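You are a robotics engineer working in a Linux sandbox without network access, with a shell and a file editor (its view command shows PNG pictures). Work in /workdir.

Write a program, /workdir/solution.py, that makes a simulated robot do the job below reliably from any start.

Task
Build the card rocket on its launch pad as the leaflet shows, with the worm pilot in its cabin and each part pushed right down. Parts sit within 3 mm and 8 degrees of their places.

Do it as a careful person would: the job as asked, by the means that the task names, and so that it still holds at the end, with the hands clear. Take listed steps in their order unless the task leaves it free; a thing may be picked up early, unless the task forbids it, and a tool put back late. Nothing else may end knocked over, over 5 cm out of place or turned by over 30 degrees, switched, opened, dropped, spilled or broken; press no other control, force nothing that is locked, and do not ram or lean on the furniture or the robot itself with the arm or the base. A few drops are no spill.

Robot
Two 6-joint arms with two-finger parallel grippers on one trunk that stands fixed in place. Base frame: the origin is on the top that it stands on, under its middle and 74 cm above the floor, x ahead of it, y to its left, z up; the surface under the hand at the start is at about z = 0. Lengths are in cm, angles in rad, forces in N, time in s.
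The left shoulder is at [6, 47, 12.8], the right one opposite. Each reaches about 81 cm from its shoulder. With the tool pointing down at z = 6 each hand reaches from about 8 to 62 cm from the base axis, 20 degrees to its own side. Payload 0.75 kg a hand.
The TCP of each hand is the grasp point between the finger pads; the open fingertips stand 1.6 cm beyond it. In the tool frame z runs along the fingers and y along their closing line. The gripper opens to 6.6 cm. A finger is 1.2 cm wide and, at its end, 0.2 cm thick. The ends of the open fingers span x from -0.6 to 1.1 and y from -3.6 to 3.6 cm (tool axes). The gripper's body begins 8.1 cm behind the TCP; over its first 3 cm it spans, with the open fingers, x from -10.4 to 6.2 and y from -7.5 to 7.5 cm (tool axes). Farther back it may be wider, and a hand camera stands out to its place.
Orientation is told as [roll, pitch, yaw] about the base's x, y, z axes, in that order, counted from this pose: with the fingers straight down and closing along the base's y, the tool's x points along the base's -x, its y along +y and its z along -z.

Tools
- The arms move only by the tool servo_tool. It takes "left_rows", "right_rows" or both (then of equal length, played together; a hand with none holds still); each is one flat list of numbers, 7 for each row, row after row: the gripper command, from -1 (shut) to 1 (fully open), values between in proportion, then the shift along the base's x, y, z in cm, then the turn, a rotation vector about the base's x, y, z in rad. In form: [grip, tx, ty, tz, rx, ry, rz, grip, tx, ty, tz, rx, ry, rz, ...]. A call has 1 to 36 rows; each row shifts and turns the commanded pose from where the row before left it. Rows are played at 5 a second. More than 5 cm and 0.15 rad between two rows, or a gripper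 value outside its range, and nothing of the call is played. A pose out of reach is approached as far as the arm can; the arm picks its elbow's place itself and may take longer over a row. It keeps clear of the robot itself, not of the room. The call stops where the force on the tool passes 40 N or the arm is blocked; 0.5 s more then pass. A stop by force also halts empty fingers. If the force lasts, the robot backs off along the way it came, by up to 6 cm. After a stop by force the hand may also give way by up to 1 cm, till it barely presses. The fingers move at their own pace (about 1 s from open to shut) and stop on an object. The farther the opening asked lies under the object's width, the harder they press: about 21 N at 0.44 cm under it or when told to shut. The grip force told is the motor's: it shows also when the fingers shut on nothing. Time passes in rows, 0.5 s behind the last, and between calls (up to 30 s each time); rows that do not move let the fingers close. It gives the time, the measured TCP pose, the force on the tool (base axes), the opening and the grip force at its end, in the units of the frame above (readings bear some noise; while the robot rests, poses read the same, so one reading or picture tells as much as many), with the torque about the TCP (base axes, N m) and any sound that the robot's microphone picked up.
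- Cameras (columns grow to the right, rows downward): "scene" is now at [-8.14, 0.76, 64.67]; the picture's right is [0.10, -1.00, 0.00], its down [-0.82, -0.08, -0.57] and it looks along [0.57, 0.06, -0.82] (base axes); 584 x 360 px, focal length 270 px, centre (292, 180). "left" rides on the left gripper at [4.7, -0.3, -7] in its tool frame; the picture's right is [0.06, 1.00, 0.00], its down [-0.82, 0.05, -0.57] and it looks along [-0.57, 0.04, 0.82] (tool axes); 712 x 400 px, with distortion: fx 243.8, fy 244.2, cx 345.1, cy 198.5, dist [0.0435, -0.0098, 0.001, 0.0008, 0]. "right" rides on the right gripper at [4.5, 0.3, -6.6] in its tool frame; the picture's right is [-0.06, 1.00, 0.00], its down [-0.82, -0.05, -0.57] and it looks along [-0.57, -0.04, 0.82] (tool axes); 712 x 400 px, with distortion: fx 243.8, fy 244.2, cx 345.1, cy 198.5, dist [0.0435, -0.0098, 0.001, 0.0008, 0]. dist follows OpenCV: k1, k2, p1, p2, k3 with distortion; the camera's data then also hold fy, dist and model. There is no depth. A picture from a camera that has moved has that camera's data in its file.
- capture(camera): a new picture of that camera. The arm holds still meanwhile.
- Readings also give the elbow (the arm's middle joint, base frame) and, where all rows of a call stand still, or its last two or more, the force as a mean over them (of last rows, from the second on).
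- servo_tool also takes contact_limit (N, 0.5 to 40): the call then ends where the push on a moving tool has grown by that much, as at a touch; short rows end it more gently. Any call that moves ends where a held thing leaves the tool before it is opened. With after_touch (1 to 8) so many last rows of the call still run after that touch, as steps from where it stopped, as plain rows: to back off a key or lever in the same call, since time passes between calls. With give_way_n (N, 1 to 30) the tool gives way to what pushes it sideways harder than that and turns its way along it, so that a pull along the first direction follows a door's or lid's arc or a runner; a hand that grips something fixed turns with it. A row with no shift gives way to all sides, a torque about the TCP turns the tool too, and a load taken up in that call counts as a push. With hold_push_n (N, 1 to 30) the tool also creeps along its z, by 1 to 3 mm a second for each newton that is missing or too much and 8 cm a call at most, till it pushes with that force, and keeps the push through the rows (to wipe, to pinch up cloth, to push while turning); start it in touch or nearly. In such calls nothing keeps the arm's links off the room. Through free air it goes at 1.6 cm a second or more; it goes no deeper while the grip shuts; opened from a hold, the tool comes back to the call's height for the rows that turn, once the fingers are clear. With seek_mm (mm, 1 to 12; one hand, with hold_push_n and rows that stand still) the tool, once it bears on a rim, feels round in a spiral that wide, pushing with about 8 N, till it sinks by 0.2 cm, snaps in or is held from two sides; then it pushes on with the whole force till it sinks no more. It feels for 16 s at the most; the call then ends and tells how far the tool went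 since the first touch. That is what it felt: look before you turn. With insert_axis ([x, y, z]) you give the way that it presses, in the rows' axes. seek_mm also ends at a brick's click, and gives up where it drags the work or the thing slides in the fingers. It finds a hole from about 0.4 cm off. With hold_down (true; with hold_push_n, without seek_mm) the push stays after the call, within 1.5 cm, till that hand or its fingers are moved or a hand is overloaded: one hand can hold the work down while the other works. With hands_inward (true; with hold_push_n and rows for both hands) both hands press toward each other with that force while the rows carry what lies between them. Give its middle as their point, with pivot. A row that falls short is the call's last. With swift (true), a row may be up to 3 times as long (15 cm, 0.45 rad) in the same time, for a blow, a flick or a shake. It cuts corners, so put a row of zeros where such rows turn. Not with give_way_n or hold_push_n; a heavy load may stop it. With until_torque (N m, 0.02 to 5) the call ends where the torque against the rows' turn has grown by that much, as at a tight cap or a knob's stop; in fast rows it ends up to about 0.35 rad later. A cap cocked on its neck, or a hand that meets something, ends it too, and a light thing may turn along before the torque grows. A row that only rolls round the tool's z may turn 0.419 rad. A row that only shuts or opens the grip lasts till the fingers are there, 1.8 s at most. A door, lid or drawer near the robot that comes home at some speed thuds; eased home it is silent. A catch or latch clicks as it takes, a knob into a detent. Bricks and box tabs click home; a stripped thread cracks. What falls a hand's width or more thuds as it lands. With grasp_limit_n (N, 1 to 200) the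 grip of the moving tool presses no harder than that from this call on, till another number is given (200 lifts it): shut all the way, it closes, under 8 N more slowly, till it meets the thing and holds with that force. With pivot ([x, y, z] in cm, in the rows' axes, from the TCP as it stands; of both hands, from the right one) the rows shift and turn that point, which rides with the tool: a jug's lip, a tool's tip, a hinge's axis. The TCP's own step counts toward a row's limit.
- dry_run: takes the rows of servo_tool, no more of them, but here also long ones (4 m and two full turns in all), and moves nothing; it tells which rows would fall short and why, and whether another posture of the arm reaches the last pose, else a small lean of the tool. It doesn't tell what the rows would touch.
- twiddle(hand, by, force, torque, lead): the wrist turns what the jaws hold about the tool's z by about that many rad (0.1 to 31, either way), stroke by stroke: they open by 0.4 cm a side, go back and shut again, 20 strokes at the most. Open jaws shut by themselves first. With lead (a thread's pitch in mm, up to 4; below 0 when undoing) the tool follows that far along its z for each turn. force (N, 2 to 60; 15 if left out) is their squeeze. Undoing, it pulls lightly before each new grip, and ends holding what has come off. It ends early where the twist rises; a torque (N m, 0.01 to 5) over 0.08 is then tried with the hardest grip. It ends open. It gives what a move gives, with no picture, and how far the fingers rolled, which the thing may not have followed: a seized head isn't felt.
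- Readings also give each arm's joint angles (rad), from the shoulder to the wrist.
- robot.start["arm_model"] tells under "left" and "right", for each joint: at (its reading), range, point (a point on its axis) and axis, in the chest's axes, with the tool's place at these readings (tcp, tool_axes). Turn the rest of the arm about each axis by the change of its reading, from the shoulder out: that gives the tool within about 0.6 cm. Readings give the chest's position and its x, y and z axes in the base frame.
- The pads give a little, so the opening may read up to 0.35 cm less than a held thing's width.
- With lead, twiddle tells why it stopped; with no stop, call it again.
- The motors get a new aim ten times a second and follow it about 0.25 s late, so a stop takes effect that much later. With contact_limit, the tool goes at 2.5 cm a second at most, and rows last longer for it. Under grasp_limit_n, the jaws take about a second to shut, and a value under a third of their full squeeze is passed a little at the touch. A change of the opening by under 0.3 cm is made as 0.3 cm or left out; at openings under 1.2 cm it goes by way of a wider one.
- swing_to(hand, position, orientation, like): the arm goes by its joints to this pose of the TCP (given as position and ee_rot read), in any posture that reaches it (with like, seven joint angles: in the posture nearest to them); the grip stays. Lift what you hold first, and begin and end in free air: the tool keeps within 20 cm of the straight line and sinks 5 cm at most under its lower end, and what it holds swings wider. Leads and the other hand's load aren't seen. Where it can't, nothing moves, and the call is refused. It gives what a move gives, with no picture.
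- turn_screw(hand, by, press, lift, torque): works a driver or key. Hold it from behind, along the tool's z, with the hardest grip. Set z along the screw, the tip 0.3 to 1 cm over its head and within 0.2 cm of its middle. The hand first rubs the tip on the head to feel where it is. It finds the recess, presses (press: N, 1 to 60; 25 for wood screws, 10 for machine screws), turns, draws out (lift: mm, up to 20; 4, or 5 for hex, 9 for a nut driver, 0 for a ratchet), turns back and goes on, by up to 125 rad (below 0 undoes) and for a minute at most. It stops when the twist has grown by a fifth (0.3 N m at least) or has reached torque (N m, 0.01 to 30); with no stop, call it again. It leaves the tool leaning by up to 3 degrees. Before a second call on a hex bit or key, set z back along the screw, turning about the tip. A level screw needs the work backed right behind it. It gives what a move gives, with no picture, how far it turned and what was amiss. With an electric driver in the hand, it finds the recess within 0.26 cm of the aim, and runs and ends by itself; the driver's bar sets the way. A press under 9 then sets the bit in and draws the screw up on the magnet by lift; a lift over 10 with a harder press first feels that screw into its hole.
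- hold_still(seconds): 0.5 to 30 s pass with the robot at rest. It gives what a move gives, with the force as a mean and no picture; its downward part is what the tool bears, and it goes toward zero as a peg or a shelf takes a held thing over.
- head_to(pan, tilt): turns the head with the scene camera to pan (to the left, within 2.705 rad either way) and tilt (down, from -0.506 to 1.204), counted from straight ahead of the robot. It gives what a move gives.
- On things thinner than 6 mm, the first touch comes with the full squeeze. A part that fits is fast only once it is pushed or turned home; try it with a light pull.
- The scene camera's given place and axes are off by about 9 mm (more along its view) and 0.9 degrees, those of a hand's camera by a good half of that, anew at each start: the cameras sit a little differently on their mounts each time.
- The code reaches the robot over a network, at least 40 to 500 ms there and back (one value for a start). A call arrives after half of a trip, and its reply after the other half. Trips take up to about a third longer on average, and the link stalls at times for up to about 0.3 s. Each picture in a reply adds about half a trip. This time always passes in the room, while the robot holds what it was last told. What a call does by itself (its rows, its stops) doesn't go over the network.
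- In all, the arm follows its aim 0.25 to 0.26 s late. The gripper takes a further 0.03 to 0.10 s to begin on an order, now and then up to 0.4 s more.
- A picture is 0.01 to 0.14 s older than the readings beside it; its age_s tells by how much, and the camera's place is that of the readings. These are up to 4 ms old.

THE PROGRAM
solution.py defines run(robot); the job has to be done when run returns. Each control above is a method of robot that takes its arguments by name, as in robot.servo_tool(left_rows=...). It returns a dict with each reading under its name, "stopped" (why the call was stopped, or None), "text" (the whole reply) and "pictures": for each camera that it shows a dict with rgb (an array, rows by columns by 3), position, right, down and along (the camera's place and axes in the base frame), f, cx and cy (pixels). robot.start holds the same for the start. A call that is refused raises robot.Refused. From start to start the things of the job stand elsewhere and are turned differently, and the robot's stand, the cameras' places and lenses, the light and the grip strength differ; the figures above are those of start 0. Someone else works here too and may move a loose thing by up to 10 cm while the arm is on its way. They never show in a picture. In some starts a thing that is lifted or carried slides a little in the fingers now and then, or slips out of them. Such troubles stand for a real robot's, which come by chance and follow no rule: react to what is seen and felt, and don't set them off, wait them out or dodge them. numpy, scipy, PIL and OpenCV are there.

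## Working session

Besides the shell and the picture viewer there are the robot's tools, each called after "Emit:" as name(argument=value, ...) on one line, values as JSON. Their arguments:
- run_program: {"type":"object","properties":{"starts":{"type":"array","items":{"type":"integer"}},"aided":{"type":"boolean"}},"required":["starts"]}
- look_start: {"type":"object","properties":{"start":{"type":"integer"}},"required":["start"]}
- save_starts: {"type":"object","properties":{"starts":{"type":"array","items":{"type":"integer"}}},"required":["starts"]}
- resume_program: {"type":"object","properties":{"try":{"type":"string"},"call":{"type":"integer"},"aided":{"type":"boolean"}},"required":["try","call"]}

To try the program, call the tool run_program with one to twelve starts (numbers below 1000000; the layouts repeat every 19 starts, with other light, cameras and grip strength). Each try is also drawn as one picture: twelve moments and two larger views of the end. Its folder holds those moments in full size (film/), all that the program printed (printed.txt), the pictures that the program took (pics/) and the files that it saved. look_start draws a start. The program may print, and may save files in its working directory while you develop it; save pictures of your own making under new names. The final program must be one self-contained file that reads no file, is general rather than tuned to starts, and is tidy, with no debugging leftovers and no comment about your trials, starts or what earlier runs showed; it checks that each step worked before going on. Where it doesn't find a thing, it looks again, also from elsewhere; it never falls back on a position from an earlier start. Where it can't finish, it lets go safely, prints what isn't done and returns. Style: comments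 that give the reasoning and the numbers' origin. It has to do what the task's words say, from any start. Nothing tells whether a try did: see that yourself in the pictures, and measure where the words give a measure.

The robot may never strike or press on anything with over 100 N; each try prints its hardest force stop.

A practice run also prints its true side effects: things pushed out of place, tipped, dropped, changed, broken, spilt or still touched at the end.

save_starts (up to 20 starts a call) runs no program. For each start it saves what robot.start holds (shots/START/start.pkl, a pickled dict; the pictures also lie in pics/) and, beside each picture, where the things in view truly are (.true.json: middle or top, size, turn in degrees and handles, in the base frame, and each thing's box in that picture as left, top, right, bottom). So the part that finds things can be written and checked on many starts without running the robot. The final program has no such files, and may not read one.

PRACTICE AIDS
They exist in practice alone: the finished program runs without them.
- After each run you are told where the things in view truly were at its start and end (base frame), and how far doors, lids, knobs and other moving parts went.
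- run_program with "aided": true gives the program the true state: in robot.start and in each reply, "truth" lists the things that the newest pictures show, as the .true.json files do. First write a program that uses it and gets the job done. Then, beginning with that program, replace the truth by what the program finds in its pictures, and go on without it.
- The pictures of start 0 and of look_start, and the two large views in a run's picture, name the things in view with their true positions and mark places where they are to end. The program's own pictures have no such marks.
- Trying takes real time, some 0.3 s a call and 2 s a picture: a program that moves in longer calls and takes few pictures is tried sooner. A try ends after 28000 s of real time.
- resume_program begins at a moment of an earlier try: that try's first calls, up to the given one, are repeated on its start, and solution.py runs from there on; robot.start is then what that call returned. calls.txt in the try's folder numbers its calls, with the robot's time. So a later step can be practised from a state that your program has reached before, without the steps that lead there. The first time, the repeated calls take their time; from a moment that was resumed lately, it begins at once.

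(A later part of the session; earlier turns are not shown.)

```bash
cd /workdir/dev; cat p8_job.py e7.py rec.py mk.sh sim.py t51.py
```

```text
# ---------------------------------------------------------------- building

GRIP_FORCE = 10         # holds every part, and dents none of the card tubes
BACK_OFF = 6.0          # along the fingers: their tips are then clear of the tallest part


class Builder(Survey):
    """Takes each part, brings it over the rocket and pushes it home."""

    def grasps(self, part):
        """Poses of the tool in a part's frame: across it, and pitched about the closing line."""
        if part.round:
            # One of them closes level, however the part is tilted.
            yaws, offsets = heading(part.pose[2, :3]) + np.arange(24) * math.pi / 12, [0]
        else:
            # The second card is held beside its middle, for the fingers to pass the first.
            yaws, offsets = [0, math.pi], [-2.0, 2.0] if self.built else [0]
        for yaw, offset, pitch in itertools.product(yaws, offsets, np.arange(-9, 10) * 0.1):
            T = tool_pose([0, 0, 0], yaw, pitch)
            yield shifted(T, offset * X + part.pinch * Z - apply(T, PINCH))

    def seats(self, part):
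        """The poses in which a part is right down in its place."""
        period = part.period or math.pi / 6
        return [self.pad.pose @ part.seat @ pose(turn(k * period * Z))
                for k in range(round(2 * math.pi / period))]

    @staticmethod
    def opening_for(part):
        return min(part.width + 2.2, FULL_OPENING)

    @staticmethod
    def effort(arm, T):
        """How awkward a pose is; the best points down, a little outward, on a bent arm."""
        out = level(arm.azimuth(T[:3, 3]))
        return (length(T[:3, 2] - unit(0.2 * out - Z)) ** 2 + 0.06 * (1 + T[:3, 0] @ out) ** 2
                + 2 * T[2, 1] ** 2 + max(arm.stretch(T) - 54, 0) ** 2 / 100)

    def room_at(self, arm, part, T, solids, rise):
        """The open hand's least room at a pose, backed off from it, and lifted from it."""
        points, joints, least = hand_points(self.opening_for(part)), None, np.inf
        for U in (T, T @ pose(at=-BACK_OFF * Z), shifted(T, rise * Z)):
            joints = arm.posture(U, joints)
            if joints is None:
                return -np.inf
            # Brushing the table does no harm, and the hand sees its height well.
            least = min(least, arm.room(joints, points, solids),
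                        clearance(apply(U, points), self.ground()) + 0.5)
        return least

    def plan(self, part, places):
        """The best arm, grasp and place for taking a part to one of some places, or None."""
        options = []
        for arm, grasp in itertools.product(self.arms, self.grasps(part)):
            take = part.pose @ grasp
            if take[2, 2] < -0.5 and abs(take[2, 1]) < 0.4 and arm.stretch(take) < 58.5:
                effort = self.effort(arm, take)
                options += [(effort + self.effort(arm, place @ grasp), arm, grasp, place)
                            for place in places if arm.stretch(place @ grasp) < 58.5]
        around = self.obstacles([part])
        beside = self.obstacles([part] + self.built)
        rocket = [built.solid() for built in self.built]
        hand = np.concatenate([hand_points(part.width), hand_points(self.opening_for(part))])
        best, takes = (np.inf, None), {}
        for effort, arm, grasp, place in sorted(options, key=first):
            if effort > best[0]:
                break
            key = arm.side, grasp.tobytes()
            if key not in takes:
                takes[key] = self.room_at(arm, part, part.pose @ grasp, around, 3.0)
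            room = takes[key]
            if room > 0.5:
                # At the rocket the hand knows its place best, so it may come closer.
                room = min(room, self.room_at(arm, part, place @ grasp, beside, self.rise(part)),
                           3 * clearance(apply(place @ grasp, hand), rocket))
            effort += max(2 - room, 0) ** 2 / 4
            if room > 0.5 and effort < best[0]:
                best = effort, (arm, grasp, place)
                chosen = room
        if best[1]:
            arm, grasp, place = best[1]
            LOG('plan', part.name, arm.side, best[0], 'room', chosen, 'take', (part.pose @ grasp)[:3, 2], 'put', (place @ grasp)[:3, 2], (place @ grasp)[:3, 0], len(options), len(takes))
        return best[1]

    def rise(self, part):
        """How far above its seat a part passes over all that is built."""
        tops = [p.seat[2, 3] + 2 * p.half[2] for p in self.built]
        return max([PAD_HEIGHT] + tops) - part.seat[2, 3] + 2.0

    def free_spots(self, part):
        """Places on the mat where a part can stand with room all round, the handiest first."""
        spots = apply(self.board, [(x, y, MAT_TOP) for x in np.arange(-22, 0, 3.0)
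                                   for y in np.arange(-18, 19, 3.0)])
        solids = self.obstacles([part])
        room = np.array([clearance(spot[None] + Z, solids) for spot in spots])
        cost = np.linalg.norm(spots - part.centre, axis=1) - 8 * np.minimum(room, 7)
        return [spots[k] for k in np.argsort(cost) if room[k] > part.half[0] + 1.5]

    @staticmethod
    def feel_load(arm):
        part = arm.load[0]
        if not max(part.width - 0.6, 0.12) < arm.opening < part.width + 0.5:
            raise Trouble(f"the {part.name} is not in the fingers")

    @staticmethod
    def slid(held):
        """Where a load may be: as it was, or slid or swung between the fingers."""
        return [turned(shifted(held, along * Z), pitch * Y, PINCH)
                for along, pitch in [(0, 0), (0.6, 0), (0, 0.25), (0, -0.25), (-0.6, 0)]]

    def check_load(self, arm, view):
        """See how a part sits in the fingers."""
        part, held = arm.load
        self.feel_load(arm)
        if not part.round:
            return                      # its own camera sees a card edge on
        tries = []
        for T in self.slid(held):
            body = Body(part.shape, view.tool @ T, loose(0.3, 0.12, yaw=0.1 * part.marked))
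            fit = Fit([view], [body], reaches=(12, 8, 5, 3, 2, 2))
            tries.append((fit.found(body), inverse(view.tool) @ fit.pose(body)))
            if tries[-1][0] > 0.7:
                break
        share, now = max(tries, key=first)
        LOG('in hand', share, gap(held, now), arm.opening)
        if share > 0.4:
            arm.load = part, now

    def pick(self, arm, part, grasp):
        self.park(self.other(arm))
        arm.set_opening(self.opening_for(part))
        joints = arm.posture(part.pose @ grasp)
        self.go(arm, arm.posture(part.pose @ grasp @ pose(at=-BACK_OFF * Z), joints))
        # A last look, in this arm's own reckoning: the part may have been moved meanwhile.
        view = arm.look()
        for earlier in part.views:
            earlier.spread = loose(0.15, 0.005)
        body = Body(part.shape, part.pose,
                    loose(0.3, 0.05, yaw=0.1 * (part.marked or not part.round)))
        fit = Fit([view] + part.views, [body], self.bodies([part]), spacing=2.0)
        LOG('hover', fit.found(body, view), gap(part.pose, fit.pose(body)))
        if fit.found(body, view) < 0.4:
            raise Trouble(f"the {part.name} is no longer where it was")
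        part.pose = fit.pose(body)
        take = part.pose @ grasp
        arm.move(take @ pose(at=-2 * Z))
        arm.settle(take, 0.08)
        arm.set_opening(0, grasp_limit_n=GRIP_FORCE)
        LOG('took', arm.miss(take, PINCH), arm.opening)
        arm.relax()
        # The fingers centre what they shut on, and turn a card square to them.
        held = inverse(arm.tool) @ part.pose
        held = turned(held, gap(held, inverse(grasp))[3:] * [1, 0, not part.round], PINCH)
        arm.load = part, shifted(held, -apply(held, part.pinch * Z)[1] * Y)
        arm.move(shifted(arm.tool, 3.0 * Z), 0.6)
        self.check_load(arm, arm.look())

    def let_go(self, arm):
        part, held = arm.load
        arm.relax()
        part.pose, arm.load = arm.tool @ held, None
        arm.set_opening(self.opening_for(part))
        arm.move(arm.tool @ pose(at=-BACK_OFF * Z), 1.0)

    def stand_up(self, part):
        """Stand a part on a free spot, to take it anew from there."""
        for spot in self.free_spots(part)[:12]:
            plan = self.plan(part, [pose(turn(k * math.pi / 6 * Z), spot) for k in range(12)])
            if plan:
                break
        else:
            raise Trouble(f"the {part.name} cannot be taken where it lies")
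        arm, grasp, place = plan
        self.pick(arm, part, grasp)
        self.go(arm, arm.posture(shifted(place, 3 * Z) @ grasp))
        self.check_load(arm, arm.look())
        goal = self.lined_up(arm, place)
        arm.settle(shifted(goal, 0.6 * Z), 0.2)
        arm.push_down(goal, PINCH, 0.3)
        self.let_go(arm)

    @staticmethod
    def lined_up(arm, place):
        """The tool's pose that puts its load in a place, with the least turn that will do."""
        part, held = arm.load
        spun = gap(place, arm.tool @ held)[5]
        spun -= wrap(spun, part.period) if part.period else 0
        return turned(place, spun * Z) @ inverse(held)

    def post_watcher(self, arm, part, put):
        """The other hand's camera watches the joint from the side."""
        watcher = self.other(arm)
        watcher.set_opening(FULL_OPENING)
        joint = apply(self.pad.pose @ part.seat, (min(part.touch, 3) + 1) * Z)
        way = [solid for rise in (0, self.rise(part)) for solid in hand_solids(shifted(put, rise * Z))]
        # It looks along the closing line, which is across the carrying hand's own line of sight.
        self.aim(watcher, joint, 18, watcher.azimuth(joint), 0.85, more=way, facing=put[:3, 1])

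    def pair_of_views(self, arm):
        own, side = arm.look(), self.other(arm).look()
        side.spread = loose(0.2, 0.01)  # the arms' reckonings agree to about that
        return own, side

    def measure(self, arm, views, part, guesses):
        """Fit the rocket, and a part near one of some poses, in both hands' pictures.

        Returns the part's pose and its seat's, as this arm reckons, and the share found.
        """
        hiding = [Body(FITTINGS, self.board), Body(HAND, views[0].tool)]
        hiding += [Body(*finger) for finger in arm.fingers(views[0].tool)]
        pad = Body(self.pad.plain, self.pad.pose, loose(0.3, 0.005, yaw=0.02))
        rocket = [pad] + [Body(built.shape, built.pose, carrier=pad) for built in self.built]
        if self.built:
            rocket[-1].spread = loose(0.06, 0.005)
        tries = []
        for T in guesses:
            body = Body(part.shape, T, loose(0.3, 0.08, yaw=0.08 * bool(part.period)))
            fit = Fit(views, rocket + [body], hiding, reaches=(10, 6, 4, 2, 2))
            tries.append((fit.found(body), fit, body))
            LOG('measure', *['%.2f/%d' % (fit.found(b, v), len(fit.hits(b, v))) for b in (pad, rocket[-1], body) for v in views], 'pad', gap(self.pad.pose, fit.pose(pad)), 'part', gap(T, fit.pose(body)), 'side', gap(views[1].pose, fit.pose(views[1]))[:3])
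            if min(fit.found(body, view) for view in views) > 0.7:
                break
        share, fit, body = max(tries, key=first)
        if max(fit.found(pad), fit.found(rocket[-1])) < 0.5:
            raise Trouble("the rocket is no longer where it was")
        seat = fit.pose(pad) @ part.seat
        if self.built and self.built[-1].round:
            seat[:2, 3] = apply(fit.pose(rocket[-1]), self.built[-1].middle)[:2]
        self.move_pad(fit.pose(pad))
        DEBUG(fit)
        return fit.pose(body), seat, share

    def take_aim(self, arm):
        """The tool's pose that puts its load in its seat, from a look at both."""
        self.feel_load(arm)
        part, held = arm.load
        views = self.pair_of_views(arm)
        guesses = [views[0].tool @ T for T in self.slid(held)]
        now, seat, share = self.measure(arm, views, part, guesses)
        if share < 0.4:
            raise Trouble(f"the {part.name} cannot be made out in the fingers")
        arm.load = part, inverse(views[0].tool) @ now
        return self.lined_up(arm, seat)

    def insert(self, arm, put):
        """Line the load up over the rocket and push it home; if it catches, lift and aim anew."""
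        part = arm.load[0]
        self.post_watcher(arm, part, put)
        self.go(arm, arm.posture(shifted(put, self.rise(part) * Z)))
        self.check_load(arm, arm.look())
        pushed = False
        for _ in range(14):
            goal = self.take_aim(arm)
            foot = arm.load[1][:3, 3]
            miss, askew = arm.miss(goal, foot), length(gap(arm.tool, goal)[3:])
            LOG('off', miss, gap(arm.tool, goal)[3:])
            height = -miss[2]
            if pushed and height < 0.2 and askew < 0.08:
                return self.let_go(arm)
            if pushed:
                arm.move(shifted(arm.tool, (part.touch + 1.2 - height) * Z), 0.6)
                pushed = False
            # The lead-ins are 2 mm wide; steering takes out what is left of that.
            elif height > part.touch + 0.9 or length(miss[:2]) > 0.15 or askew > 0.03:
                above = part.touch + (1.2 if height > part.touch + 1.6 else 0.45)
                arm.settle(shifted(goal, above * Z), 0.06, foot)
            else:
                arm.push_down(goal, foot, part.touch - 0.3)
                arm.relax()
                pushed = True
        raise Trouble(f"the {part.name} does not go in")

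    def sits(self, arm, part):
        """Whether a part that the arm has let go is right down in its place."""
        home = self.pad.pose @ part.seat
        spun = gap(home, part.pose)[5]
        home = turned(home, spun * Z)
        guesses = [home, part.pose] + [shifted(home, share * part.touch * Z) for share in (0.5, 1)]
        part.pose, seat, share = self.measure(arm, self.pair_of_views(arm), part, guesses)
        off = gap(seat, part.pose)
        aside = apply(part.pose, part.middle) - apply(seat, part.middle)
        yaw = wrap(heading(part.pose[:, 0]) - heading(seat[:, 0]), part.period) if part.period else 0
        LOG('placed', part.name, share, aside, math.degrees(tilt_of(part.pose)), math.degrees(yaw), TRUE(self, part))
        return share > 0.5 and length(aside) < 0.22 and tilt_of(part.pose) < 0.07 and abs(yaw) < 0.09

    def add(self, part):
        for _ in range(4):
            try:
                self.locate(part)
                plan = self.plan(part, self.seats(part))
                if not plan:
                    self.stand_up(part)
                    continue
                arm, grasp, place = plan
                self.pick(arm, part, grasp)
                self.insert(arm, place @ grasp)
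                if not self.sits(arm, part):
                    LOG('NOT SEATED')
                self.built.append(part)
                return
            except Trouble as trouble:
                LOG('TROUBLE', trouble)
                if any(arm.load for arm in self.arms):
                    raise
        raise Trouble(f"the {part.name} is not in place")


def TRUE(S,part):
    T={}
    for n,kw,r in S.robot.log[-8:]:
        if r.get('truth'): T=r['truth']
    pad=[t for t in T if t['name']=='launch pad']; ts=[t for t in T if t['name'] in part.name]
    if not pad or not ts: return None
    return [((np.array(t['centre'])-pad[0]['centre']-part.seat[:3,3]-part.middle+[0,0,1.5]).round(2).tolist(),t['yaw']-pad[0]['yaw'],t['tilt']) for t in ts]
def run(robot):
    robot=Rec(robot)
    try:
        S=Builder(robot); S.prepare(); LOG('pad',S.pad.pose[:3,3],math.degrees(heading(S.pad.pose[:,0])),robot.truth.get('launch pad'))
        for p in S.parts: S.add(p)
        S.look_round()
    except Exception:
        import traceback; LOG(traceback.format_exc())
    finally: robot.save()
_OUT=[]
def LOG(*a):
    import sys,time
    np.set_printoptions(precision=3,suppress=True,linewidth=220)
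    a=[round(float(v),3) if isinstance(v,(float,np.floating)) else v for v in a]
    if _OUT: print('[%d]'%len(_OUT[1].log),*a,file=_OUT[0],flush=True)
    else: print(*a)
class Rec:
    "development only: keeps every call and reply"
    def __init__(s,robot):
        s._r=robot; s.start=robot.start; s.Refused=robot.Refused; s.log=[('start',{},s._slim(robot.start))]; s.truth={}
        s._note_truth(robot.start); _OUT[:]=[open('out.txt','w'),s]
    def _note_truth(s,r):
        for t in r.get('truth',[]): s.truth[t['name']+(str(int(t['centre'][1]<s.mid(r))) if t['name']=='fin card' else '')]=t
    def mid(s,r): return 0
    def _slim(s,r):
        r=dict(r); r['pictures']={k:{kk:(cv2.imencode('.png',np.ascontiguousarray(vv))[1] if kk=='rgb' else vv) for kk,vv in v.items()} for k,v in r.get('pictures',{}).items()}
        return r
    def __getattr__(s,n):
        f=getattr(s._r,n)
        def g(**kw):
            r=f(**kw); s.log.append((n,kw,s._slim(r))); s._note_truth(r); return r
        return g
    def save(s):
        import pickle
        pickle.dump(s.log,open('log.pkl','wb'))
def DEBUG(fit): pass
#!/bin/bash
# mk.sh experiment.py : pieces + recorder + experiment -> solution.py
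cd /workdir/dev; cat p[0-9]_*.py rec.py "$@" > ../solution.py; python3 -c "import ast;ast.parse(open('../solution.py').read())"
"offline: a perfect arm and the poses found in the start pictures"
from kit import *
import kit,os
class Kin:
    class Refused(Exception): pass
    def __init__(s,st): s.start=st; s.n=0
def world(n,cls=None):
    st=pickle.load(open(f'/workdir/shots/{n}/start.pkl','rb')); S=(cls or Builder)(Kin(st))
    f=f'/tmp/world{n}.pkl'
    if not os.path.exists(f):
        T=json.load(open(glob.glob(f'/workdir/shots/{n}/pics/*scene*.true.json')[0])); T=T if isinstance(T,list) else T.get('things',T)
        v=View(st['pictures']['scene']); L=kit.LOG; kit.LOG=lambda *a:None; S.find_board(v); S.update(v); kit.LOG=L
        b=[t for t in T if 'board' in t['name']][0]; board=pose(turn(math.radians(b['yaw']+90)*Z),np.r_[b['centre'][:2],0])
        t=[t for t in T if t['name']=='launch pad'][0]; pad=pose(turn(math.radians(t['yaw'])*Z),np.r_[t['centre'][:2],.9]); pad=turned(pad,math.pi*(pad[0,1]>0)*Z)
        P=[]
        for k,p in enumerate(S.parts):
            if k<2: P.append(board@RACKS[k]@pose(turn(math.pi/2*Z),[0,0,1.2])); continue
            ts=[t for t in T if t['name'] in p.name]
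            if not ts: P.append(p.pose); continue
            R=np.eye(3) if p.pose is None or ts[0]['tilt']<3 else p.pose[:3,:3]
            P.append(pose(R,ts[0]['centre']-R@p.middle))
        pickle.dump((board,pad,P),open(f,'wb'))
    S.board,S.pad.pose,P=pickle.load(open(f,'rb'))
    for p,T in zip(S.parts,P): p.pose=T
    for a in S.arms:
        def follow(path,a=a): a.read=path[-1].copy(); S.robot.n+=len(path)
        def opening(w,a=a,**k): a.opening=w
        a.follow=follow; a.set_opening=opening
    for a in S.arms: S.park(a)
    return S
from sim import *
kit.LOG=lambda *a:None
for n in map(int,sys.argv[1:]):
    S=world(n); row=[]; t0=time.time()
    for p in S.parts:
        if p.pose is None: row.append('hid'); p.pose=S.pad.pose@p.seat; S.built.append(p); continue
        plan=S.plan(p,S.seats(p))
        if not plan: row.append('NOPLAN'); p.pose=S.pad.pose@p.seat; S.built.append(p); continue
        arm,grasp,place=plan; w=S.other(arm)
        try:
            S.park(w); arm.opening=S.opening_for(p); S.go(arm,arm.posture(p.pose@grasp@pose(at=-BACK_OFF*Z))); arm.move(p.pose@grasp); arm.load=p,inverse(grasp); arm.opening=p.width
            arm.move(shifted(arm.tool,3*Z)); S.post_watcher(arm,p,place@grasp); S.go(arm,arm.posture(shifted(place@grasp,S.rise(p)*Z)))
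            d=apply(place,2*Z)-(w.tool@w.mount)[:3,3]
            row.append('%s f%.2f d%.0f e%.0f L%.0f'%(arm.side[0],abs(unit(d)@(place@grasp)[:3,1]),length(d),-math.degrees(math.asin(unit(d)[2])),math.degrees(math.acos(-(place@grasp)[2,2]))))
            arm.move(place@grasp); arm.load=None; arm.opening=S.opening_for(p); arm.move(arm.tool@pose(at=-BACK_OFF*Z))
        except Trouble as t: row.append(str(t).upper()); arm.load=None
        p.pose=place; S.built.append(p)
        for a in S.arms:
            try: S.park(a)
            except Trouble as t: row.append('PARK'); a.read=a.posture(tool_pose(a.shoulder*[1,.7,0]+[22,0,24],0,.1))
    print(n,'%.0fs'%(time.time()-t0),' | '.join(row),flush=True)
```

```bash
cd /workdir/dev; ./mk.sh e7.py
```

```text
(no output)
```

Emit:
run_program(starts=[0,2,6,16], aided=true)

```text
start 0: the program ran to its end; ended at 786 s after 518 calls; force stops 0; side effects: none; picture: runs/019_start0/film.png
truly, at the start (base frame, cm): launch pad middle [33.6, -0.2, 2.4], turned -89.0 degrees; fin card middle [20.0, 7.6, 3.6], turned -89.0 degrees; fin card middle [20.3, -8.4, 3.6], turned -89.0 degrees; slit tube middle [28.9, 25.3, 4.0], turned 72.0 degrees; cabin deck middle [43.2, -14.8, 2.7], turned -12.0 degrees; worm pilot middle [23.5, -16.3, 3.4], turned -116.0 degrees; cabin tube middle [37.4, 16.4, 4.1], turned 19.0 degrees; nose cone middle [32.4, -21.4, 4.2], turned -157.0 degrees; rocket project board middle [41.1, -0.1, 1.2], turned -89.0 degrees; rocket leaflet middle [57.0, 0.2, 14.2], turned -89.0 degrees
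truly, at the end (base frame, cm): launch pad middle [33.8, -0.5, 2.4], turned -89.0 degrees; fin card middle [33.8, -0.6, 5.4], turned -89.0 degrees; slit tube middle [33.8, -0.6, 8.4], turned 91.0 degrees; cabin deck middle [33.8, -0.6, 12.3], turned 47.0 degrees; worm pilot middle [33.8, -0.7, 15.5], turned -84.0 degrees; cabin tube middle [33.8, -0.7, 16.2], turned 1.0 degrees; nose cone middle [33.7, -0.8, 21.5], turned -128.0 degrees; blue tape gun middle [31.3, 67.7, 2.9], turned 5.0 degrees; rocket project board middle [41.2, -0.1, 1.2], turned -89.0 degrees

start 2: the program ran to its end; ended at 365 s after 259 calls; force stops 0; side effects: rocket tube is still touched; picture: runs/019_start2/film.png
truly, at the start (base frame, cm): launch pad middle [38.7, -2.5, 2.4], turned -90.0 degrees; fin card middle [25.2, 5.5, 3.6], turned -90.0 degrees; fin card middle [25.2, -10.5, 3.6], turned -90.0 degrees; slit tube middle [32.5, 25.0, 3.6], turned 55.0 degrees; cabin deck middle [25.6, -26.6, 2.3], turned -163.0 degrees; worm pilot middle [32.4, -21.0, 3.4], turned 100.0 degrees; cabin tube middle [41.9, 14.9, 4.1], turned -101.0 degrees; nose cone middle [38.6, -23.8, 4.2], turned 101.0 degrees; rocket project board middle [46.2, -2.5, 1.2], turned -90.0 degrees; rocket leaflet middle [62.1, -2.5, 14.2], turned -90.0 degrees
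truly, at the end (base frame, cm): launch pad middle [38.8, -2.4, 2.4], turned -90.0 degrees; fin card middle [38.9, -2.4, 5.4], turned -90.0 degrees; fin card middle [38.8, -2.4, 5.4], turned 180.0 degrees; slit tube middle [38.5, -1.8, 11.0], turned -1.0 degrees; cabin deck middle [25.6, -26.6, 2.3], turned -163.0 degrees; worm pilot middle [32.4, -21.0, 3.4], turned 100.0 degrees; cabin tube middle [41.9, 14.9, 4.1], turned -101.0 degrees; nose cone middle [38.6, -23.8, 4.2], turned 101.0 degrees; rocket project board middle [46.2, -2.5, 1.2], turned -90.0 degrees; rocket leaflet middle [62.1, -2.5, 14.2], turned -90.0 degrees

start 6: the program ran to its end; ended at 655 s after 442 calls; force stops 0; side effects: none; picture: runs/019_start6/film.png
truly, at the start (base frame, cm): launch pad middle [28.7, -2.5, 2.4], turned -90.0 degrees; fin card middle [15.2, 5.5, 3.6], turned -90.0 degrees; fin card middle [15.2, -10.5, 3.6], turned -90.0 degrees; slit tube middle [22.4, 23.1, 4.0], turned 140.0 degrees; cabin deck middle [36.5, -25.3, 2.7], turned 59.0 degrees; worm pilot middle [22.6, -21.3, 3.4], turned -95.0 degrees; cabin tube middle [37.3, 25.5, 3.2], turned 142.0 degrees; nose cone middle [29.0, -17.2, 4.2], turned -84.0 degrees; rocket leaflet middle [52.1, -2.5, 14.2], turned -90.0 degrees; rocket project board middle [36.2, -2.5, 1.2], turned -90.0 degrees
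truly, at the end (base frame, cm): launch pad middle [28.7, -2.5, 2.4], turned -90.0 degrees; fin card middle [28.7, -2.5, 5.4], turned -90.0 degrees; fin card middle [28.7, -2.5, 5.4], turned -180.0 degrees; slit tube middle [28.6, -2.5, 8.4], turned 180.0 degrees; cabin deck middle [28.6, -2.5, 12.3], turned 88.0 degrees; worm pilot middle [28.5, -2.5, 15.5], turned -86.0 degrees; cabin tube middle [28.5, -2.5, 16.2], turned 90.0 degrees; nose cone middle [28.4, -2.6, 21.5], turned -85.0 degrees; rocket project board middle [36.2, -2.5, 1.2], turned -90.0 degrees; rocket leaflet middle [52.1, -2.5, 14.2], turned -90.0 degrees; blue tape gun middle [21.3, 67.7, 2.9], turned 5.0 degrees

start 16: the program ran to its end; ended at 629 s after 438 calls; force stops 0; side effects: none; picture: runs/019_start16/film.png
truly, at the start (base frame, cm): launch pad middle [27.7, -6.2, 2.4], turned 138.0 degrees; fin card middle [13.8, 2.5, 3.6], turned -88.0 degrees; fin card middle [14.4, -13.5, 3.6], turned -88.0 degrees; slit tube middle [30.9, 12.1, 4.5], turned 167.0 degrees; cabin deck middle [36.0, -26.3, 2.7], turned -125.0 degrees; worm pilot middle [18.4, -24.5, 3.4], turned 172.0 degrees; cabin tube middle [27.4, 24.2, 3.2], turned -50.0 degrees; nose cone middle [27.4, -24.5, 4.2], turned 4.0 degrees; rocket leaflet middle [50.9, -4.2, 14.2], turned -88.0 degrees; rocket project board middle [35.1, -4.8, 1.2], turned -88.0 degrees
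truly, at the end (base frame, cm): launch pad middle [27.7, -6.2, 2.4], turned 138.0 degrees; fin card middle [27.7, -6.2, 5.4], turned -42.0 degrees; fin card middle [27.8, -6.2, 5.4], turned -132.0 degrees; slit tube middle [27.8, -6.2, 8.4], turned 138.0 degrees; cabin deck middle [27.8, -6.3, 12.3], turned -80.0 degrees; worm pilot middle [27.8, -6.3, 15.5], turned -9.0 degrees; cabin tube middle [27.8, -6.2, 16.2], turned -42.0 degrees; nose cone middle [27.7, -6.2, 21.5], turned 50.0 degrees; rocket project board middle [35.1, -4.8, 1.2], turned -88.0 degrees; rocket leaflet middle [50.9, -4.2, 14.2], turned -88.0 degrees; blue tape gun middle [21.3, 67.7, 2.9], turned 5.0 degrees
```

```bash
cd /workdir; for s in 0 2 6 16; do echo == $s; grep -E "placed|TROUBLE|NOT|Error|Trouble" runs/019_start$s/out.txt | cut -c1-220; done; echo; sed -n '/plan slit/,$p' runs/019_start2/out.txt | cut -c1-230 | head -150
```

```text
== 0
[144] placed red fin card 0.724 [-0.006  0.08  -0.033] 0.623 -0.234 [([0.0, 0.1, 0.0], 0.0, 1), ([-13.5, -7.9, -1.8], 0.0, 0)]
[219] placed orange fin card 0.635 [0.021 0.001 0.04 ] 1.596 -1.959 [([0.0, -0.1, 0.0], 0.0, 0), ([0.0, 0.0, 0.0], -90.0, 0)]
[276] placed slit tube 0.893 [-0.018  0.035 -0.025] 0.199 -0.707 [([0.0, 0.0, 0.0], 180.0, 0)]
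[329] placed cabin deck 0.911 [-0.031 -0.035 -0.04 ] 0.356 0.0 [([-0.1, -0.1, -0.05], 136.0, 0)]
[380] placed worm pilot 0.685 [ 0.046  0.001 -0.09 ] 0.266 1.5 [([0.0, -0.1, 0.0], 5.0, 0)]
[455] placed cabin tube 0.901 [-0.071  0.023  0.015] 1.702 0.029 [([0.0, -0.2, -0.0], 90.0, 2)]
[516] placed nose cone 0.953 [-0.06  -0.049 -0.007] 1.337 0.0 [([-0.1, -0.3, 0.0], -39.0, 1)]
== 2
[125] placed red fin card 0.894 [-0.005 -0.121  0.044] 0.915 0.013 [([0.1, 0.0, 0.0], 0.0, 1), ([-13.5, -8.1, -1.8], 0.0, 0)]
[187] placed orange fin card 0.747 [ 0.036 -0.068  0.016] 0.401 -0.206 [([0.1, 0.0, 0.0], 0.0, 0), ([0.1, 0.0, 0.0], -90.0, 1)]
[260] TROUBLE the slit tube cannot be made out in the fingers
    raise Trouble(f"the {part.name} cannot be made out in the fingers")
<run_path>.Trouble: the slit tube cannot be made out in the fingers
== 6
[87] placed red fin card 0.811 [ 0.015  0.067 -0.043] 0.844 0.017 [([0.0, 0.0, 0.0], 0.0, 1), ([-13.5, -8.0, -1.8], 0.0, 0)]
[150] placed orange fin card 0.719 [-0.031 -0.016  0.013] 0.432 -0.159 [([0.0, -0.1, 0.0], 0.0, 0), ([0.0, -0.1, 0.0], 270.0, 0)]
[204] placed slit tube 0.859 [ 0.013  0.031 -0.018] 0.266 -0.675 [([0.0, 0.0, 0.0], 270.0, 0)]
[288] placed cabin deck 0.784 [-0.044 -0.016 -0.001] 0.124 0.0 [([-0.1, -0.1, -0.05], 177.0, 0)]
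[341] placed worm pilot 0.673 [-0.023  0.012 -0.099] 0.413 0.363 [([-0.2, -0.1, 0.0], 4.0, 0)]
[394] placed cabin tube 0.949 [-0.005  0.046  0.072] 1.69 0.42 [([-0.2, 0.1, 0.1], 180.0, 2)]
[440] placed nose cone 0.988 [-0.034 -0.04   0.021] 0.728 0.0 [([-0.3, -0.1, 0.0], 5.0, 1)]
== 16
[95] placed red fin card 0.743 [ 0.003 -0.036 -0.039] 0.504 -0.093 [([0.0, -0.1, 0.0], -180.0, 0), ([-13.3, -7.3, -1.8], -226.0, 0)]
[152] placed orange fin card 0.529 [-0.057  0.139  0.035] 1.309 -1.25 [([0.0, 0.0, 0.0], -180.0, 0), ([0.0, 0.0, 0.0], -270.0, 0)]
[222] placed slit tube 0.865 [-0.008 -0.044 -0.002] 0.1 -0.067 [([0.0, -0.1, 0.0], 0.0, 0)]
[283] placed cabin deck 0.871 [ 0.031 -0.022 -0.03 ] 0.599 0.0 [([0.1, -0.1, -0.05], -218.0, 0)]
[328] placed worm pilot 0.646 [-0.013 -0.018 -0.051] 0.876 1.07 [([0.1, -0.2, 0.0], -147.0, 0)]
[383] placed cabin tube 0.893 [0.025 0.127 0.014] 1.235 0.038 [([0.1, 0.0, -0.0], -180.0, 1)]
[436] placed nose cone 0.971 [-0.073  0.01  -0.022] 0.08 0.0 [([0.0, 0.0, 0.0], -88.0, 0)]

[195] plan slit tube left 0.078 room 4.486 take [ 0.281 -0.072 -0.957] put [ 0.124 -0.271 -0.954] [-0.391  0.871 -0.298] 552 1
[198] hover 0.909 [ 0.041 -0.033 -0.089 -0.01   0.     0.086]
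[205] settled [ 0.007 -0.074  0.345] [-0.005 -0.011 -0.01 ]
[206] took [-0.084  0.008  0.337] 4.6
[209] in hand 0.704 [-0.005 -0.029  0.06   0.004  0.001 -0.02 ] 4.6
[213] in hand 0.703 [-0.008  0.008  0.013 -0.002 -0.     0.011] 4.6
[215] measure 0.84/228 0.95/184 0.88/48 0.73/62 0.66/280 0.89/157 pad [ 0.     0.024 -0.019  0.002  0.006 -0.005] part [-0.002  0.096  0.045  0.007  0.     0.018] side [ 0.116 -0.062 -0.09 ]
[215] measure 0.83/227 0.95/184 0.88/48 0.71/62 0.64/279 0.88/158 pad [ 0.001  0.025 -0.022  0.002  0.005 -0.005] part [-0.065  0.241  0.618  0.007  0.001  0.014] side [ 0.106 -0.06  -0.099]
[215] measure 0.82/225 0.94/185 0.88/49 0.72/60 0.66/281 0.87/158 pad [-0.001  0.019 -0.014  0.002  0.006 -0.004] part [ 0.512 -0.98  -0.105 -0.216 -0.109  0.035] side [ 0.135 -0.073 -0.079]
[215] measure 0.84/228 0.95/183 0.90/48 0.72/61 0.62/282 0.89/158 pad [ 0.002  0.023 -0.022  0.002  0.005 -0.005] part [-0.512  1.194 -0.104  0.232  0.106  0.008] side [ 0.105 -0.052 -0.092]
[215] measure 0.83/226 0.94/184 0.88/49 0.71/62 0.66/281 0.88/158 pad [-0.     0.02  -0.016  0.002  0.006 -0.004] part [ 0.063 -0.047 -0.528  0.008 -0.001  0.022] side [ 0.123 -0.066 -0.082]
[215] off [ 0.019  0.037 -4.067] [ 0.003 -0.018 -0.024]
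[219] settled [ 0.001  0.015 -0.087] [-0.002  0.001  0.003]
[221] measure 0.81/226 0.95/187 0.90/51 0.84/57 0.64/282 0.88/160 pad [ 0.007  0.039 -0.013  0.004  0.001  0.003] part [ 0.004  0.018  0.012 -0.001  0.     0.006] side [ 0.189 -0.103 -0.153]
[221] measure 0.79/226 0.95/187 0.90/51 0.83/58 0.64/282 0.88/160 pad [ 0.008  0.038 -0.015  0.004  0.001  0.003] part [-0.065  0.166  0.584 -0.001  0.001  0.004] side [ 0.184 -0.103 -0.159]
[221] measure 0.83/224 0.95/188 0.90/51 0.81/59 0.63/280 0.86/156 pad [ 0.007  0.041 -0.009  0.004  0.002  0.003] part [ 0.486 -1.061 -0.15  -0.227 -0.101  0.014] side [ 0.203 -0.101 -0.141]
[221] measure 0.78/226 0.95/187 0.90/51 0.86/56 0.65/282 0.87/162 pad [ 0.008  0.038 -0.017  0.004  0.001  0.003] part [-0.474  1.109 -0.128  0.228  0.099 -0.001] side [ 0.176 -0.102 -0.166]
[221] measure 0.80/225 0.96/185 0.90/51 0.84/58 0.62/283 0.89/159 pad [ 0.007  0.04  -0.011  0.004  0.001  0.003] part [ 0.075 -0.129 -0.56   0.    -0.     0.008] side [ 0.192 -0.101 -0.148]
[221] off [ 0.018  0.044 -3.558] [ 0.002 -0.005  0.008]
[222] push 1 [-0.009  0.112 -3.516] [ 0.004 -0.002  0.008] [  9.4 -12.8   3.3]
[223] push 0 [ 0.059 -0.009 -2.859] [-0.001 -0.004  0.009] [ 10.4 -15.    2.2]
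[224] push 0 [ 0.066 -0.023 -2.701] [ 0.    -0.004  0.008] [ 10.5 -14.7   3.2]
[225] push 1 [ 0.015  0.043 -2.702] [ 0.003 -0.002  0.01 ] [  7.9 -12.7   2.1]
[226] push 2 [-0.007  0.085 -2.736] [0.008 0.001 0.009] [ 7.1 -8.3  1.8]
[227] push 3 [-0.011  0.073 -2.731] [0.011 0.003 0.007] [  8.5 -13.1   6.5]
[230] measure 0.87/231 0.92/192 0.91/53 0.75/53 0.63/276 0.83/146 pad [ 0.008  0.005  0.041 -0.001  0.002 -0.001] part [ 0.03   0.049  0.014  0.005 -0.004  0.025] side [ 0.273 -0.107 -0.093]
[230] measure 0.84/235 0.93/191 0.91/53 0.75/53 0.66/276 0.84/146 pad [ 0.008  0.005  0.038 -0.001  0.002 -0.001] part [-0.043  0.205  0.584  0.005 -0.004  0.024] side [ 0.27  -0.11  -0.101]
[230] measure 0.85/232 0.92/193 0.91/53 0.75/53 0.62/276 0.83/146 pad [ 0.008  0.006  0.043 -0.002  0.002 -0.001] part [ 0.501 -1.046 -0.135 -0.222 -0.105  0.027] side [ 0.273 -0.1   -0.086]
[230] measure 0.83/235 0.94/189 0.89/54 0.75/53 0.65/275 0.86/147 pad [ 0.008  0.002  0.038 -0.001  0.002 -0.001] part [-0.442  1.146 -0.141  0.233  0.096  0.022] side [ 0.264 -0.112 -0.104]
[230] measure 0.86/233 0.92/192 0.91/53 0.75/53 0.62/276 0.84/146 pad [ 0.008  0.005  0.043 -0.002  0.002 -0.001] part [ 0.106 -0.102 -0.555  0.006 -0.004  0.027] side [ 0.274 -0.103 -0.087]
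[230] off [-0.03   0.068 -2.69 ] [ 0.011  0.009 -0.015]
[233] measure 0.80/218 0.95/189 0.88/51 0.70/66 0.63/280 0.77/158 pad [ 0.002 -0.018 -0.019 -0.    -0.     0.   ] part [ 0.008  0.039  0.014  0.003 -0.001  0.018] side [ 0.254 -0.088 -0.111]
[233] measure 0.79/218 0.95/189 0.88/51 0.70/66 0.64/280 0.76/158 pad [ 0.002 -0.019 -0.021 -0.    -0.     0.   ] part [-0.066  0.188  0.582  0.002 -0.001  0.018] side [ 0.259 -0.095 -0.116]
[233] measure 0.80/218 0.95/188 0.88/51 0.71/66 0.61/279 0.78/157 pad [ 0.002 -0.018 -0.019 -0.001 -0.001  0.   ] part [ 0.482 -1.049 -0.14  -0.224 -0.102  0.018] side [ 0.248 -0.082 -0.109]
[233] measure 0.79/219 0.95/187 0.88/51 0.71/65 0.64/283 0.80/159 pad [ 0.002 -0.02  -0.022 -0.    -0.     0.   ] part [-0.465  1.122 -0.137  0.23   0.099  0.017] side [ 0.26  -0.101 -0.123]
[233] measure 0.80/218 0.95/189 0.88/51 0.70/66 0.63/280 0.76/157 pad [ 0.002 -0.018 -0.019 -0.    -0.     0.   ] part [ 0.082 -0.124 -0.559  0.003 -0.001  0.019] side [ 0.258 -0.091 -0.111]
[233] off [-0.038 -0.06  -4.18 ] [ 0.008  0.01  -0.034]
[239] settled [ 0.021 -0.035  0.463] [ 0.003 -0.003  0.001]
[241] measure 0.88/228 0.97/188 0.87/52 0.76/55 0.66/280 0.79/159 pad [ 0.02   0.009  0.033 -0.001  0.001  0.001] part [-0.    -0.003 -0.002  0.    -0.001 -0.01 ] side [ 0.269 -0.125 -0.093]
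[241] measure 0.88/229 0.97/186 0.87/52 0.80/54 0.67/281 0.78/160 pad [ 0.02   0.01   0.033 -0.001  0.001  0.001] part [-0.06   0.159  0.573  0.    -0.001 -0.009] side [ 0.271 -0.128 -0.092]
[241] measure 0.88/227 0.95/190 0.87/52 0.76/55 0.61/281 0.77/160 pad [ 0.02   0.011  0.035 -0.001  0.001  0.001] part [ 0.435 -1.097 -0.166 -0.231 -0.091 -0.004] side [ 0.269 -0.111 -0.074]
[241] measure 0.87/229 0.96/187 0.87/52 0.77/53 0.63/279 0.78/158 pad [ 0.02   0.01   0.032 -0.001  0.001  0.001] part [-0.439  1.114 -0.133  0.233  0.089 -0.012] side [ 0.269 -0.126 -0.094]
[241] measure 0.88/228 0.96/188 0.87/52 0.78/55 0.64/281 0.78/159 pad [ 0.02   0.01   0.034 -0.001  0.001  0.001] part [ 0.062 -0.156 -0.573  0.001 -0.001 -0.009] side [ 0.267 -0.12  -0.086]
[241] off [ 0.044 -0.019 -2.952] [ 0.004 -0.001  0.01 ]
[242] push 1 [ 0.033  0.033 -2.99 ] [ 0.005 -0.     0.011] [-4.9  6.7 -1.6]
[243] push 2 [-0.057  0.189 -3.01 ] [0.011 0.003 0.01 ] [ 2.4 -2.5  3. ]
[244] push 0 [ 0.079  0.32  -2.631] [0.014 0.001 0.013] [  6.8 -11.4  10. ]
[245] push 0 [ 0.175  0.17  -2.27 ] [0.012 0.001 0.014] [  6.2 -10.8   9.4]
[246] push 0 [ 0.202  0.132 -2.01 ] [0.012 0.002 0.015] [  6.1 -11.6  10.2]
[247] push 0 [ 0.203  0.146 -1.827] [0.014 0.002 0.016] [ 3.9 -9.8 10.8]
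[248] push 0 [ 0.161  0.129 -1.561] [0.014 0.003 0.016] [  5.2 -10.    9.7]
[249] push 0 [ 0.136  0.09  -1.42 ] [0.017 0.002 0.017] [ 5.5 -9.6 11.4]
[250] push 1 [ 0.119  0.134 -1.39 ] [0.021 0.005 0.019] [ 4.1 -9.3 12.2]
[251] push 0 [ 0.107  0.085 -0.82 ] [0.022 0.004 0.017] [  5.3 -10.7   9.4]
[252] push 0 [ 0.17  -0.074 -0.491] [0.017 0.    0.017] [ 2.9 -6.4  9.2]
[253] push 0 [ 0.15  -0.038 -0.309] [0.019 0.002 0.016] [ 3.4 -6.8  8.5]
[254] push 0 [ 0.133  0.026 -0.199] [0.022 0.003 0.016] [ 1.4 -5.7  8.6]
[255] push 0 [ 0.095  0.063 -0.069] [0.024 0.005 0.016] [ 1.9 -4.7  8.7]
[256] push 0 [0.059 0.071 0.04 ] [0.025 0.006 0.018] [ 0.4 -4.   8.9]
[257] push 0 [ 0.033 -0.016  0.591] [0.025 0.006 0.018] [ 2.5 -7.2  8.5]
[260] measure 0.89/265 0.94/174 0.98/56 0.72/47 0.03/220 0.10/103 pad [ 0.014 -0.069 -0.018 -0.002  0.008 -0.006] part [-0.212 -0.333 -0.007 -0.072  0.006 -0.005] side [0.171 0.068 0.046]
[260] measure 0.90/258 0.94/176 0.97/58 0.77/47 0.03/213 0.18/79 pad [ 0.015 -0.07  -0.019 -0.002  0.008 -0.006] part [ 0.266  0.149  0.325 -0.05  -0.055 -0.005] side [0.167 0.075 0.045]
[260] measure 0.92/245 0.94/177 0.95/58 0.70/47 0.01/311 0.05/86 pad [ 0.014 -0.071 -0.019 -0.002  0.007 -0.006] part [ 0.134  0.037 -0.118 -0.026  0.009  0.001] side [0.161 0.074 0.043]
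[260] measure 0.86/279 0.95/175 0.97/58 0.78/46 0.07/179 0.18/113 pad [ 0.014 -0.068 -0.019 -0.002  0.008 -0.006] part [-0.147  0.063  0.05   0.029  0.017  0.005] side [0.188 0.065 0.054]
[260] measure 0.89/257 0.94/180 0.95/58 0.71/48 0.01/251 0.09/81 pad [ 0.014 -0.07  -0.018 -0.002  0.007 -0.006] part [ 0.241  0.064 -0.358 -0.019 -0.033 -0.009] side [0.164 0.077 0.049]
[260] TROUBLE the slit tube cannot be made out in the fingers
[260] Traceback (most recent call last):
  File "solution.py", line 1683, in run
    for p in S.parts: S.add(p)
                      ~~~~~^^^
  File "solution.py", line 1633, in add
    self.insert(arm, place @ grasp)
    ~~~~~~~~~~~^^^^^^^^^^^^^^^^^^^^
  File "solution.py", line 1590, in insert
    goal = self.take_aim(arm)
  File "solution.py", line 1578, in take_aim
    raise Trouble(f"the {part.name} cannot be made out in the fingers")
<run_path>.Trouble: the slit tube cannot be made out in the fingers
```

```bash
cd /workdir/dev; cat kit.py rp.py lg.py; ls ../runs/019_start2 ../runs/019_start2/pics | head -80
```

```text
import sys,glob,json,pickle,time; sys.path.insert(0,'/workdir/dev')
from lg import load
for f in sorted(glob.glob('/workdir/dev/p[0-9]_*.py'))+['/workdir/dev/rec.py']: exec(compile(open(f).read(),f,'exec'))
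np.set_printoptions(precision=3,suppress=True,linewidth=200)
def draw(view,outlines,k=3,box=None,pad=25,gamma=0.8,text=None):
    pts=np.concatenate([o.at for o in outlines]+[np.zeros((0,2))])
    if box is None and len(pts):
        lo=np.maximum(pts.min(0)-pad,0).astype(int); hi=np.minimum(pts.max(0)+pad,view.size).astype(int)
    elif box is None: lo,hi=np.zeros(2,int),view.size; k=0.5
    else: lo,hi=np.array(box[:2]),np.array(box[2:])
    im=(255*(view.rgb[lo[1]:hi[1],lo[0]:hi[0],::-1]/255)**gamma).astype(np.uint8)
    im=cv2.resize(im,None,fx=k,fy=k,interpolation=cv2.INTER_CUBIC)
    for o in outlines:
        w=getattr(o,'weight',np.ones(len(o.at))); off=getattr(o,'offset',np.zeros(len(o.at)))
        for p,ww,oo,c in zip(o.at,w,off,o.crease):
            q=((p-lo+0.5)*k-0.5)
            col=((255,255,0) if c else (0,255,0)) if ww>0.2*(0.5 if c else 1) and abs(oo)<1 else (255,0,255)
            cv2.circle(im,tuple(np.rint(q*16).astype(int)),14,col,-1,cv2.LINE_AA,4)
    im=(im[::-1,::-1] if view.size[0]>600 else im).copy()
    if text: cv2.putText(im,text,(2,11),0,.4,(0,0,0),3); cv2.putText(im,text,(2,11),0,.4,(0,255,255),1)
    return im
def sheet(ims,name='/workdir/v/a.png',W=1500):
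    rows=[];cur=[];w=0
    for im in ims:
        if cur and w+im.shape[1]>W: rows.append(cur);cur=[];w=0
        cur.append(im);w+=im.shape[1]
    rows.append(cur)
    W=max(sum(i.shape[1] for i in r) for r in rows)
    out=[]
    for r in rows:
        h=max(i.shape[0] for i in r); a=np.zeros((h,W,3),np.uint8); x=0
        for i in r: a[:i.shape[0],x:x+i.shape[1]]=i; x+=i.shape[1]
        out.append(a)
    cv2.imwrite(name,np.vstack(out))
def truth_of(r):
    T={}
    for t in r['truth']: T.setdefault(t['name'],[]).append(t)
    return T
class Replay:
    "plays a log back to the program: same calls in the same order"
    class Refused(Exception): pass
    def __init__(s,log): s.log=[e for e in log if e[0]!='note']; s.start=log[0][2]; s.i=0
    def __getattr__(s,n):
        def g(**kw):
            s.i+=1
            if s.i>=len(s.log) or s.log[s.i][0]!=n: raise EOFError('log ends or differs at %d'%s.i)
            return s.log[s.i][2]
        return g
"rp.py RUN [calls...] : replay a log through the present pieces; draw the fits made at these calls"
from kit import *
import kit,traceback
exec(open('/workdir/dev/e7.py').read(),kit.__dict__)
import os; os.chdir('/tmp')
log=load(sys.argv[1]); kit.Rec.save=lambda s:None
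calls=[int(c) for c in sys.argv[2:]]; R=Replay(log); ims=[]
K=float(os.environ.get('K',2.5))
def DEBUG(fit):
    if R.i+1 in calls:
        for v in dict.fromkeys(p[0] for p in fit.pairs):
            O=[o for o,p in zip(fit.outlines,fit.pairs) if p[0] is v]
            pts=O[-1].at
            box=None if not len(pts) else np.r_[np.maximum(pts.min(0)-45,0),np.minimum(pts.max(0)+45,v.size)].astype(int)
            ims.append(draw(v,O,k=K,box=box,text=str(R.i+1)))
        if R.i+1==max(calls): sheet(ims); raise SystemExit
kit.DEBUG=DEBUG
kit.run(R)
import pickle,cv2,numpy as np,glob
def load(run):
    f=glob.glob(f'/workdir/runs/{run}*/**/log.pkl',recursive=True)[0]
    log=pickle.load(open(f,'rb'))
    for n,kw,r in log:
        if r:
            for p in r['pictures'].values(): p['rgb']=cv2.imdecode(p['rgb'],1)
    return log
../runs/019_start2:
calls.txt
film
film.png
log.pkl
out.txt
pics
printed.txt
solution.py

../runs/019_start2/pics:
000_left.json
000_left.png
000_right.json
000_right.png
000_scene.json
000_scene.png
004_scene.json
004_scene.png
007_left.json
007_left.png
009_left.json
009_left.png
012_left.json
012_left.png
014_left.json
014_left.png
017_left.json
017_left.png
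019_left.json
019_left.png
022_left.json
022_left.png
026_right.json
026_right.png
028_right.json
028_right.png
031_right.json
031_right.png
033_right.json
033_right.png
036_right.json
036_right.png
038_right.json
038_right.png
041_right.json
041_right.png
043_scene.json
043_scene.png
047_left.json
047_left.png
049_left.json
049_left.png
055_right.json
055_right.png
062_right.json
062_right.png
067_right.json
067_right.png
068_right.json
068_right.png
069_left.json
069_left.png
081_right.json
081_right.png
082_left.json
082_left.png
094_right.json
094_right.png
095_left.json
095_left.png
098_right.json
098_right.png
099_left.json
099_left.png
103_right.json
103_right.png
104_left.json
104_left.png
116_right.json
```

```bash
cd /workdir/dev; K=3 python3 rp.py 019_start2 230 241 260 > /dev/null; echo done
```

```text
done
```

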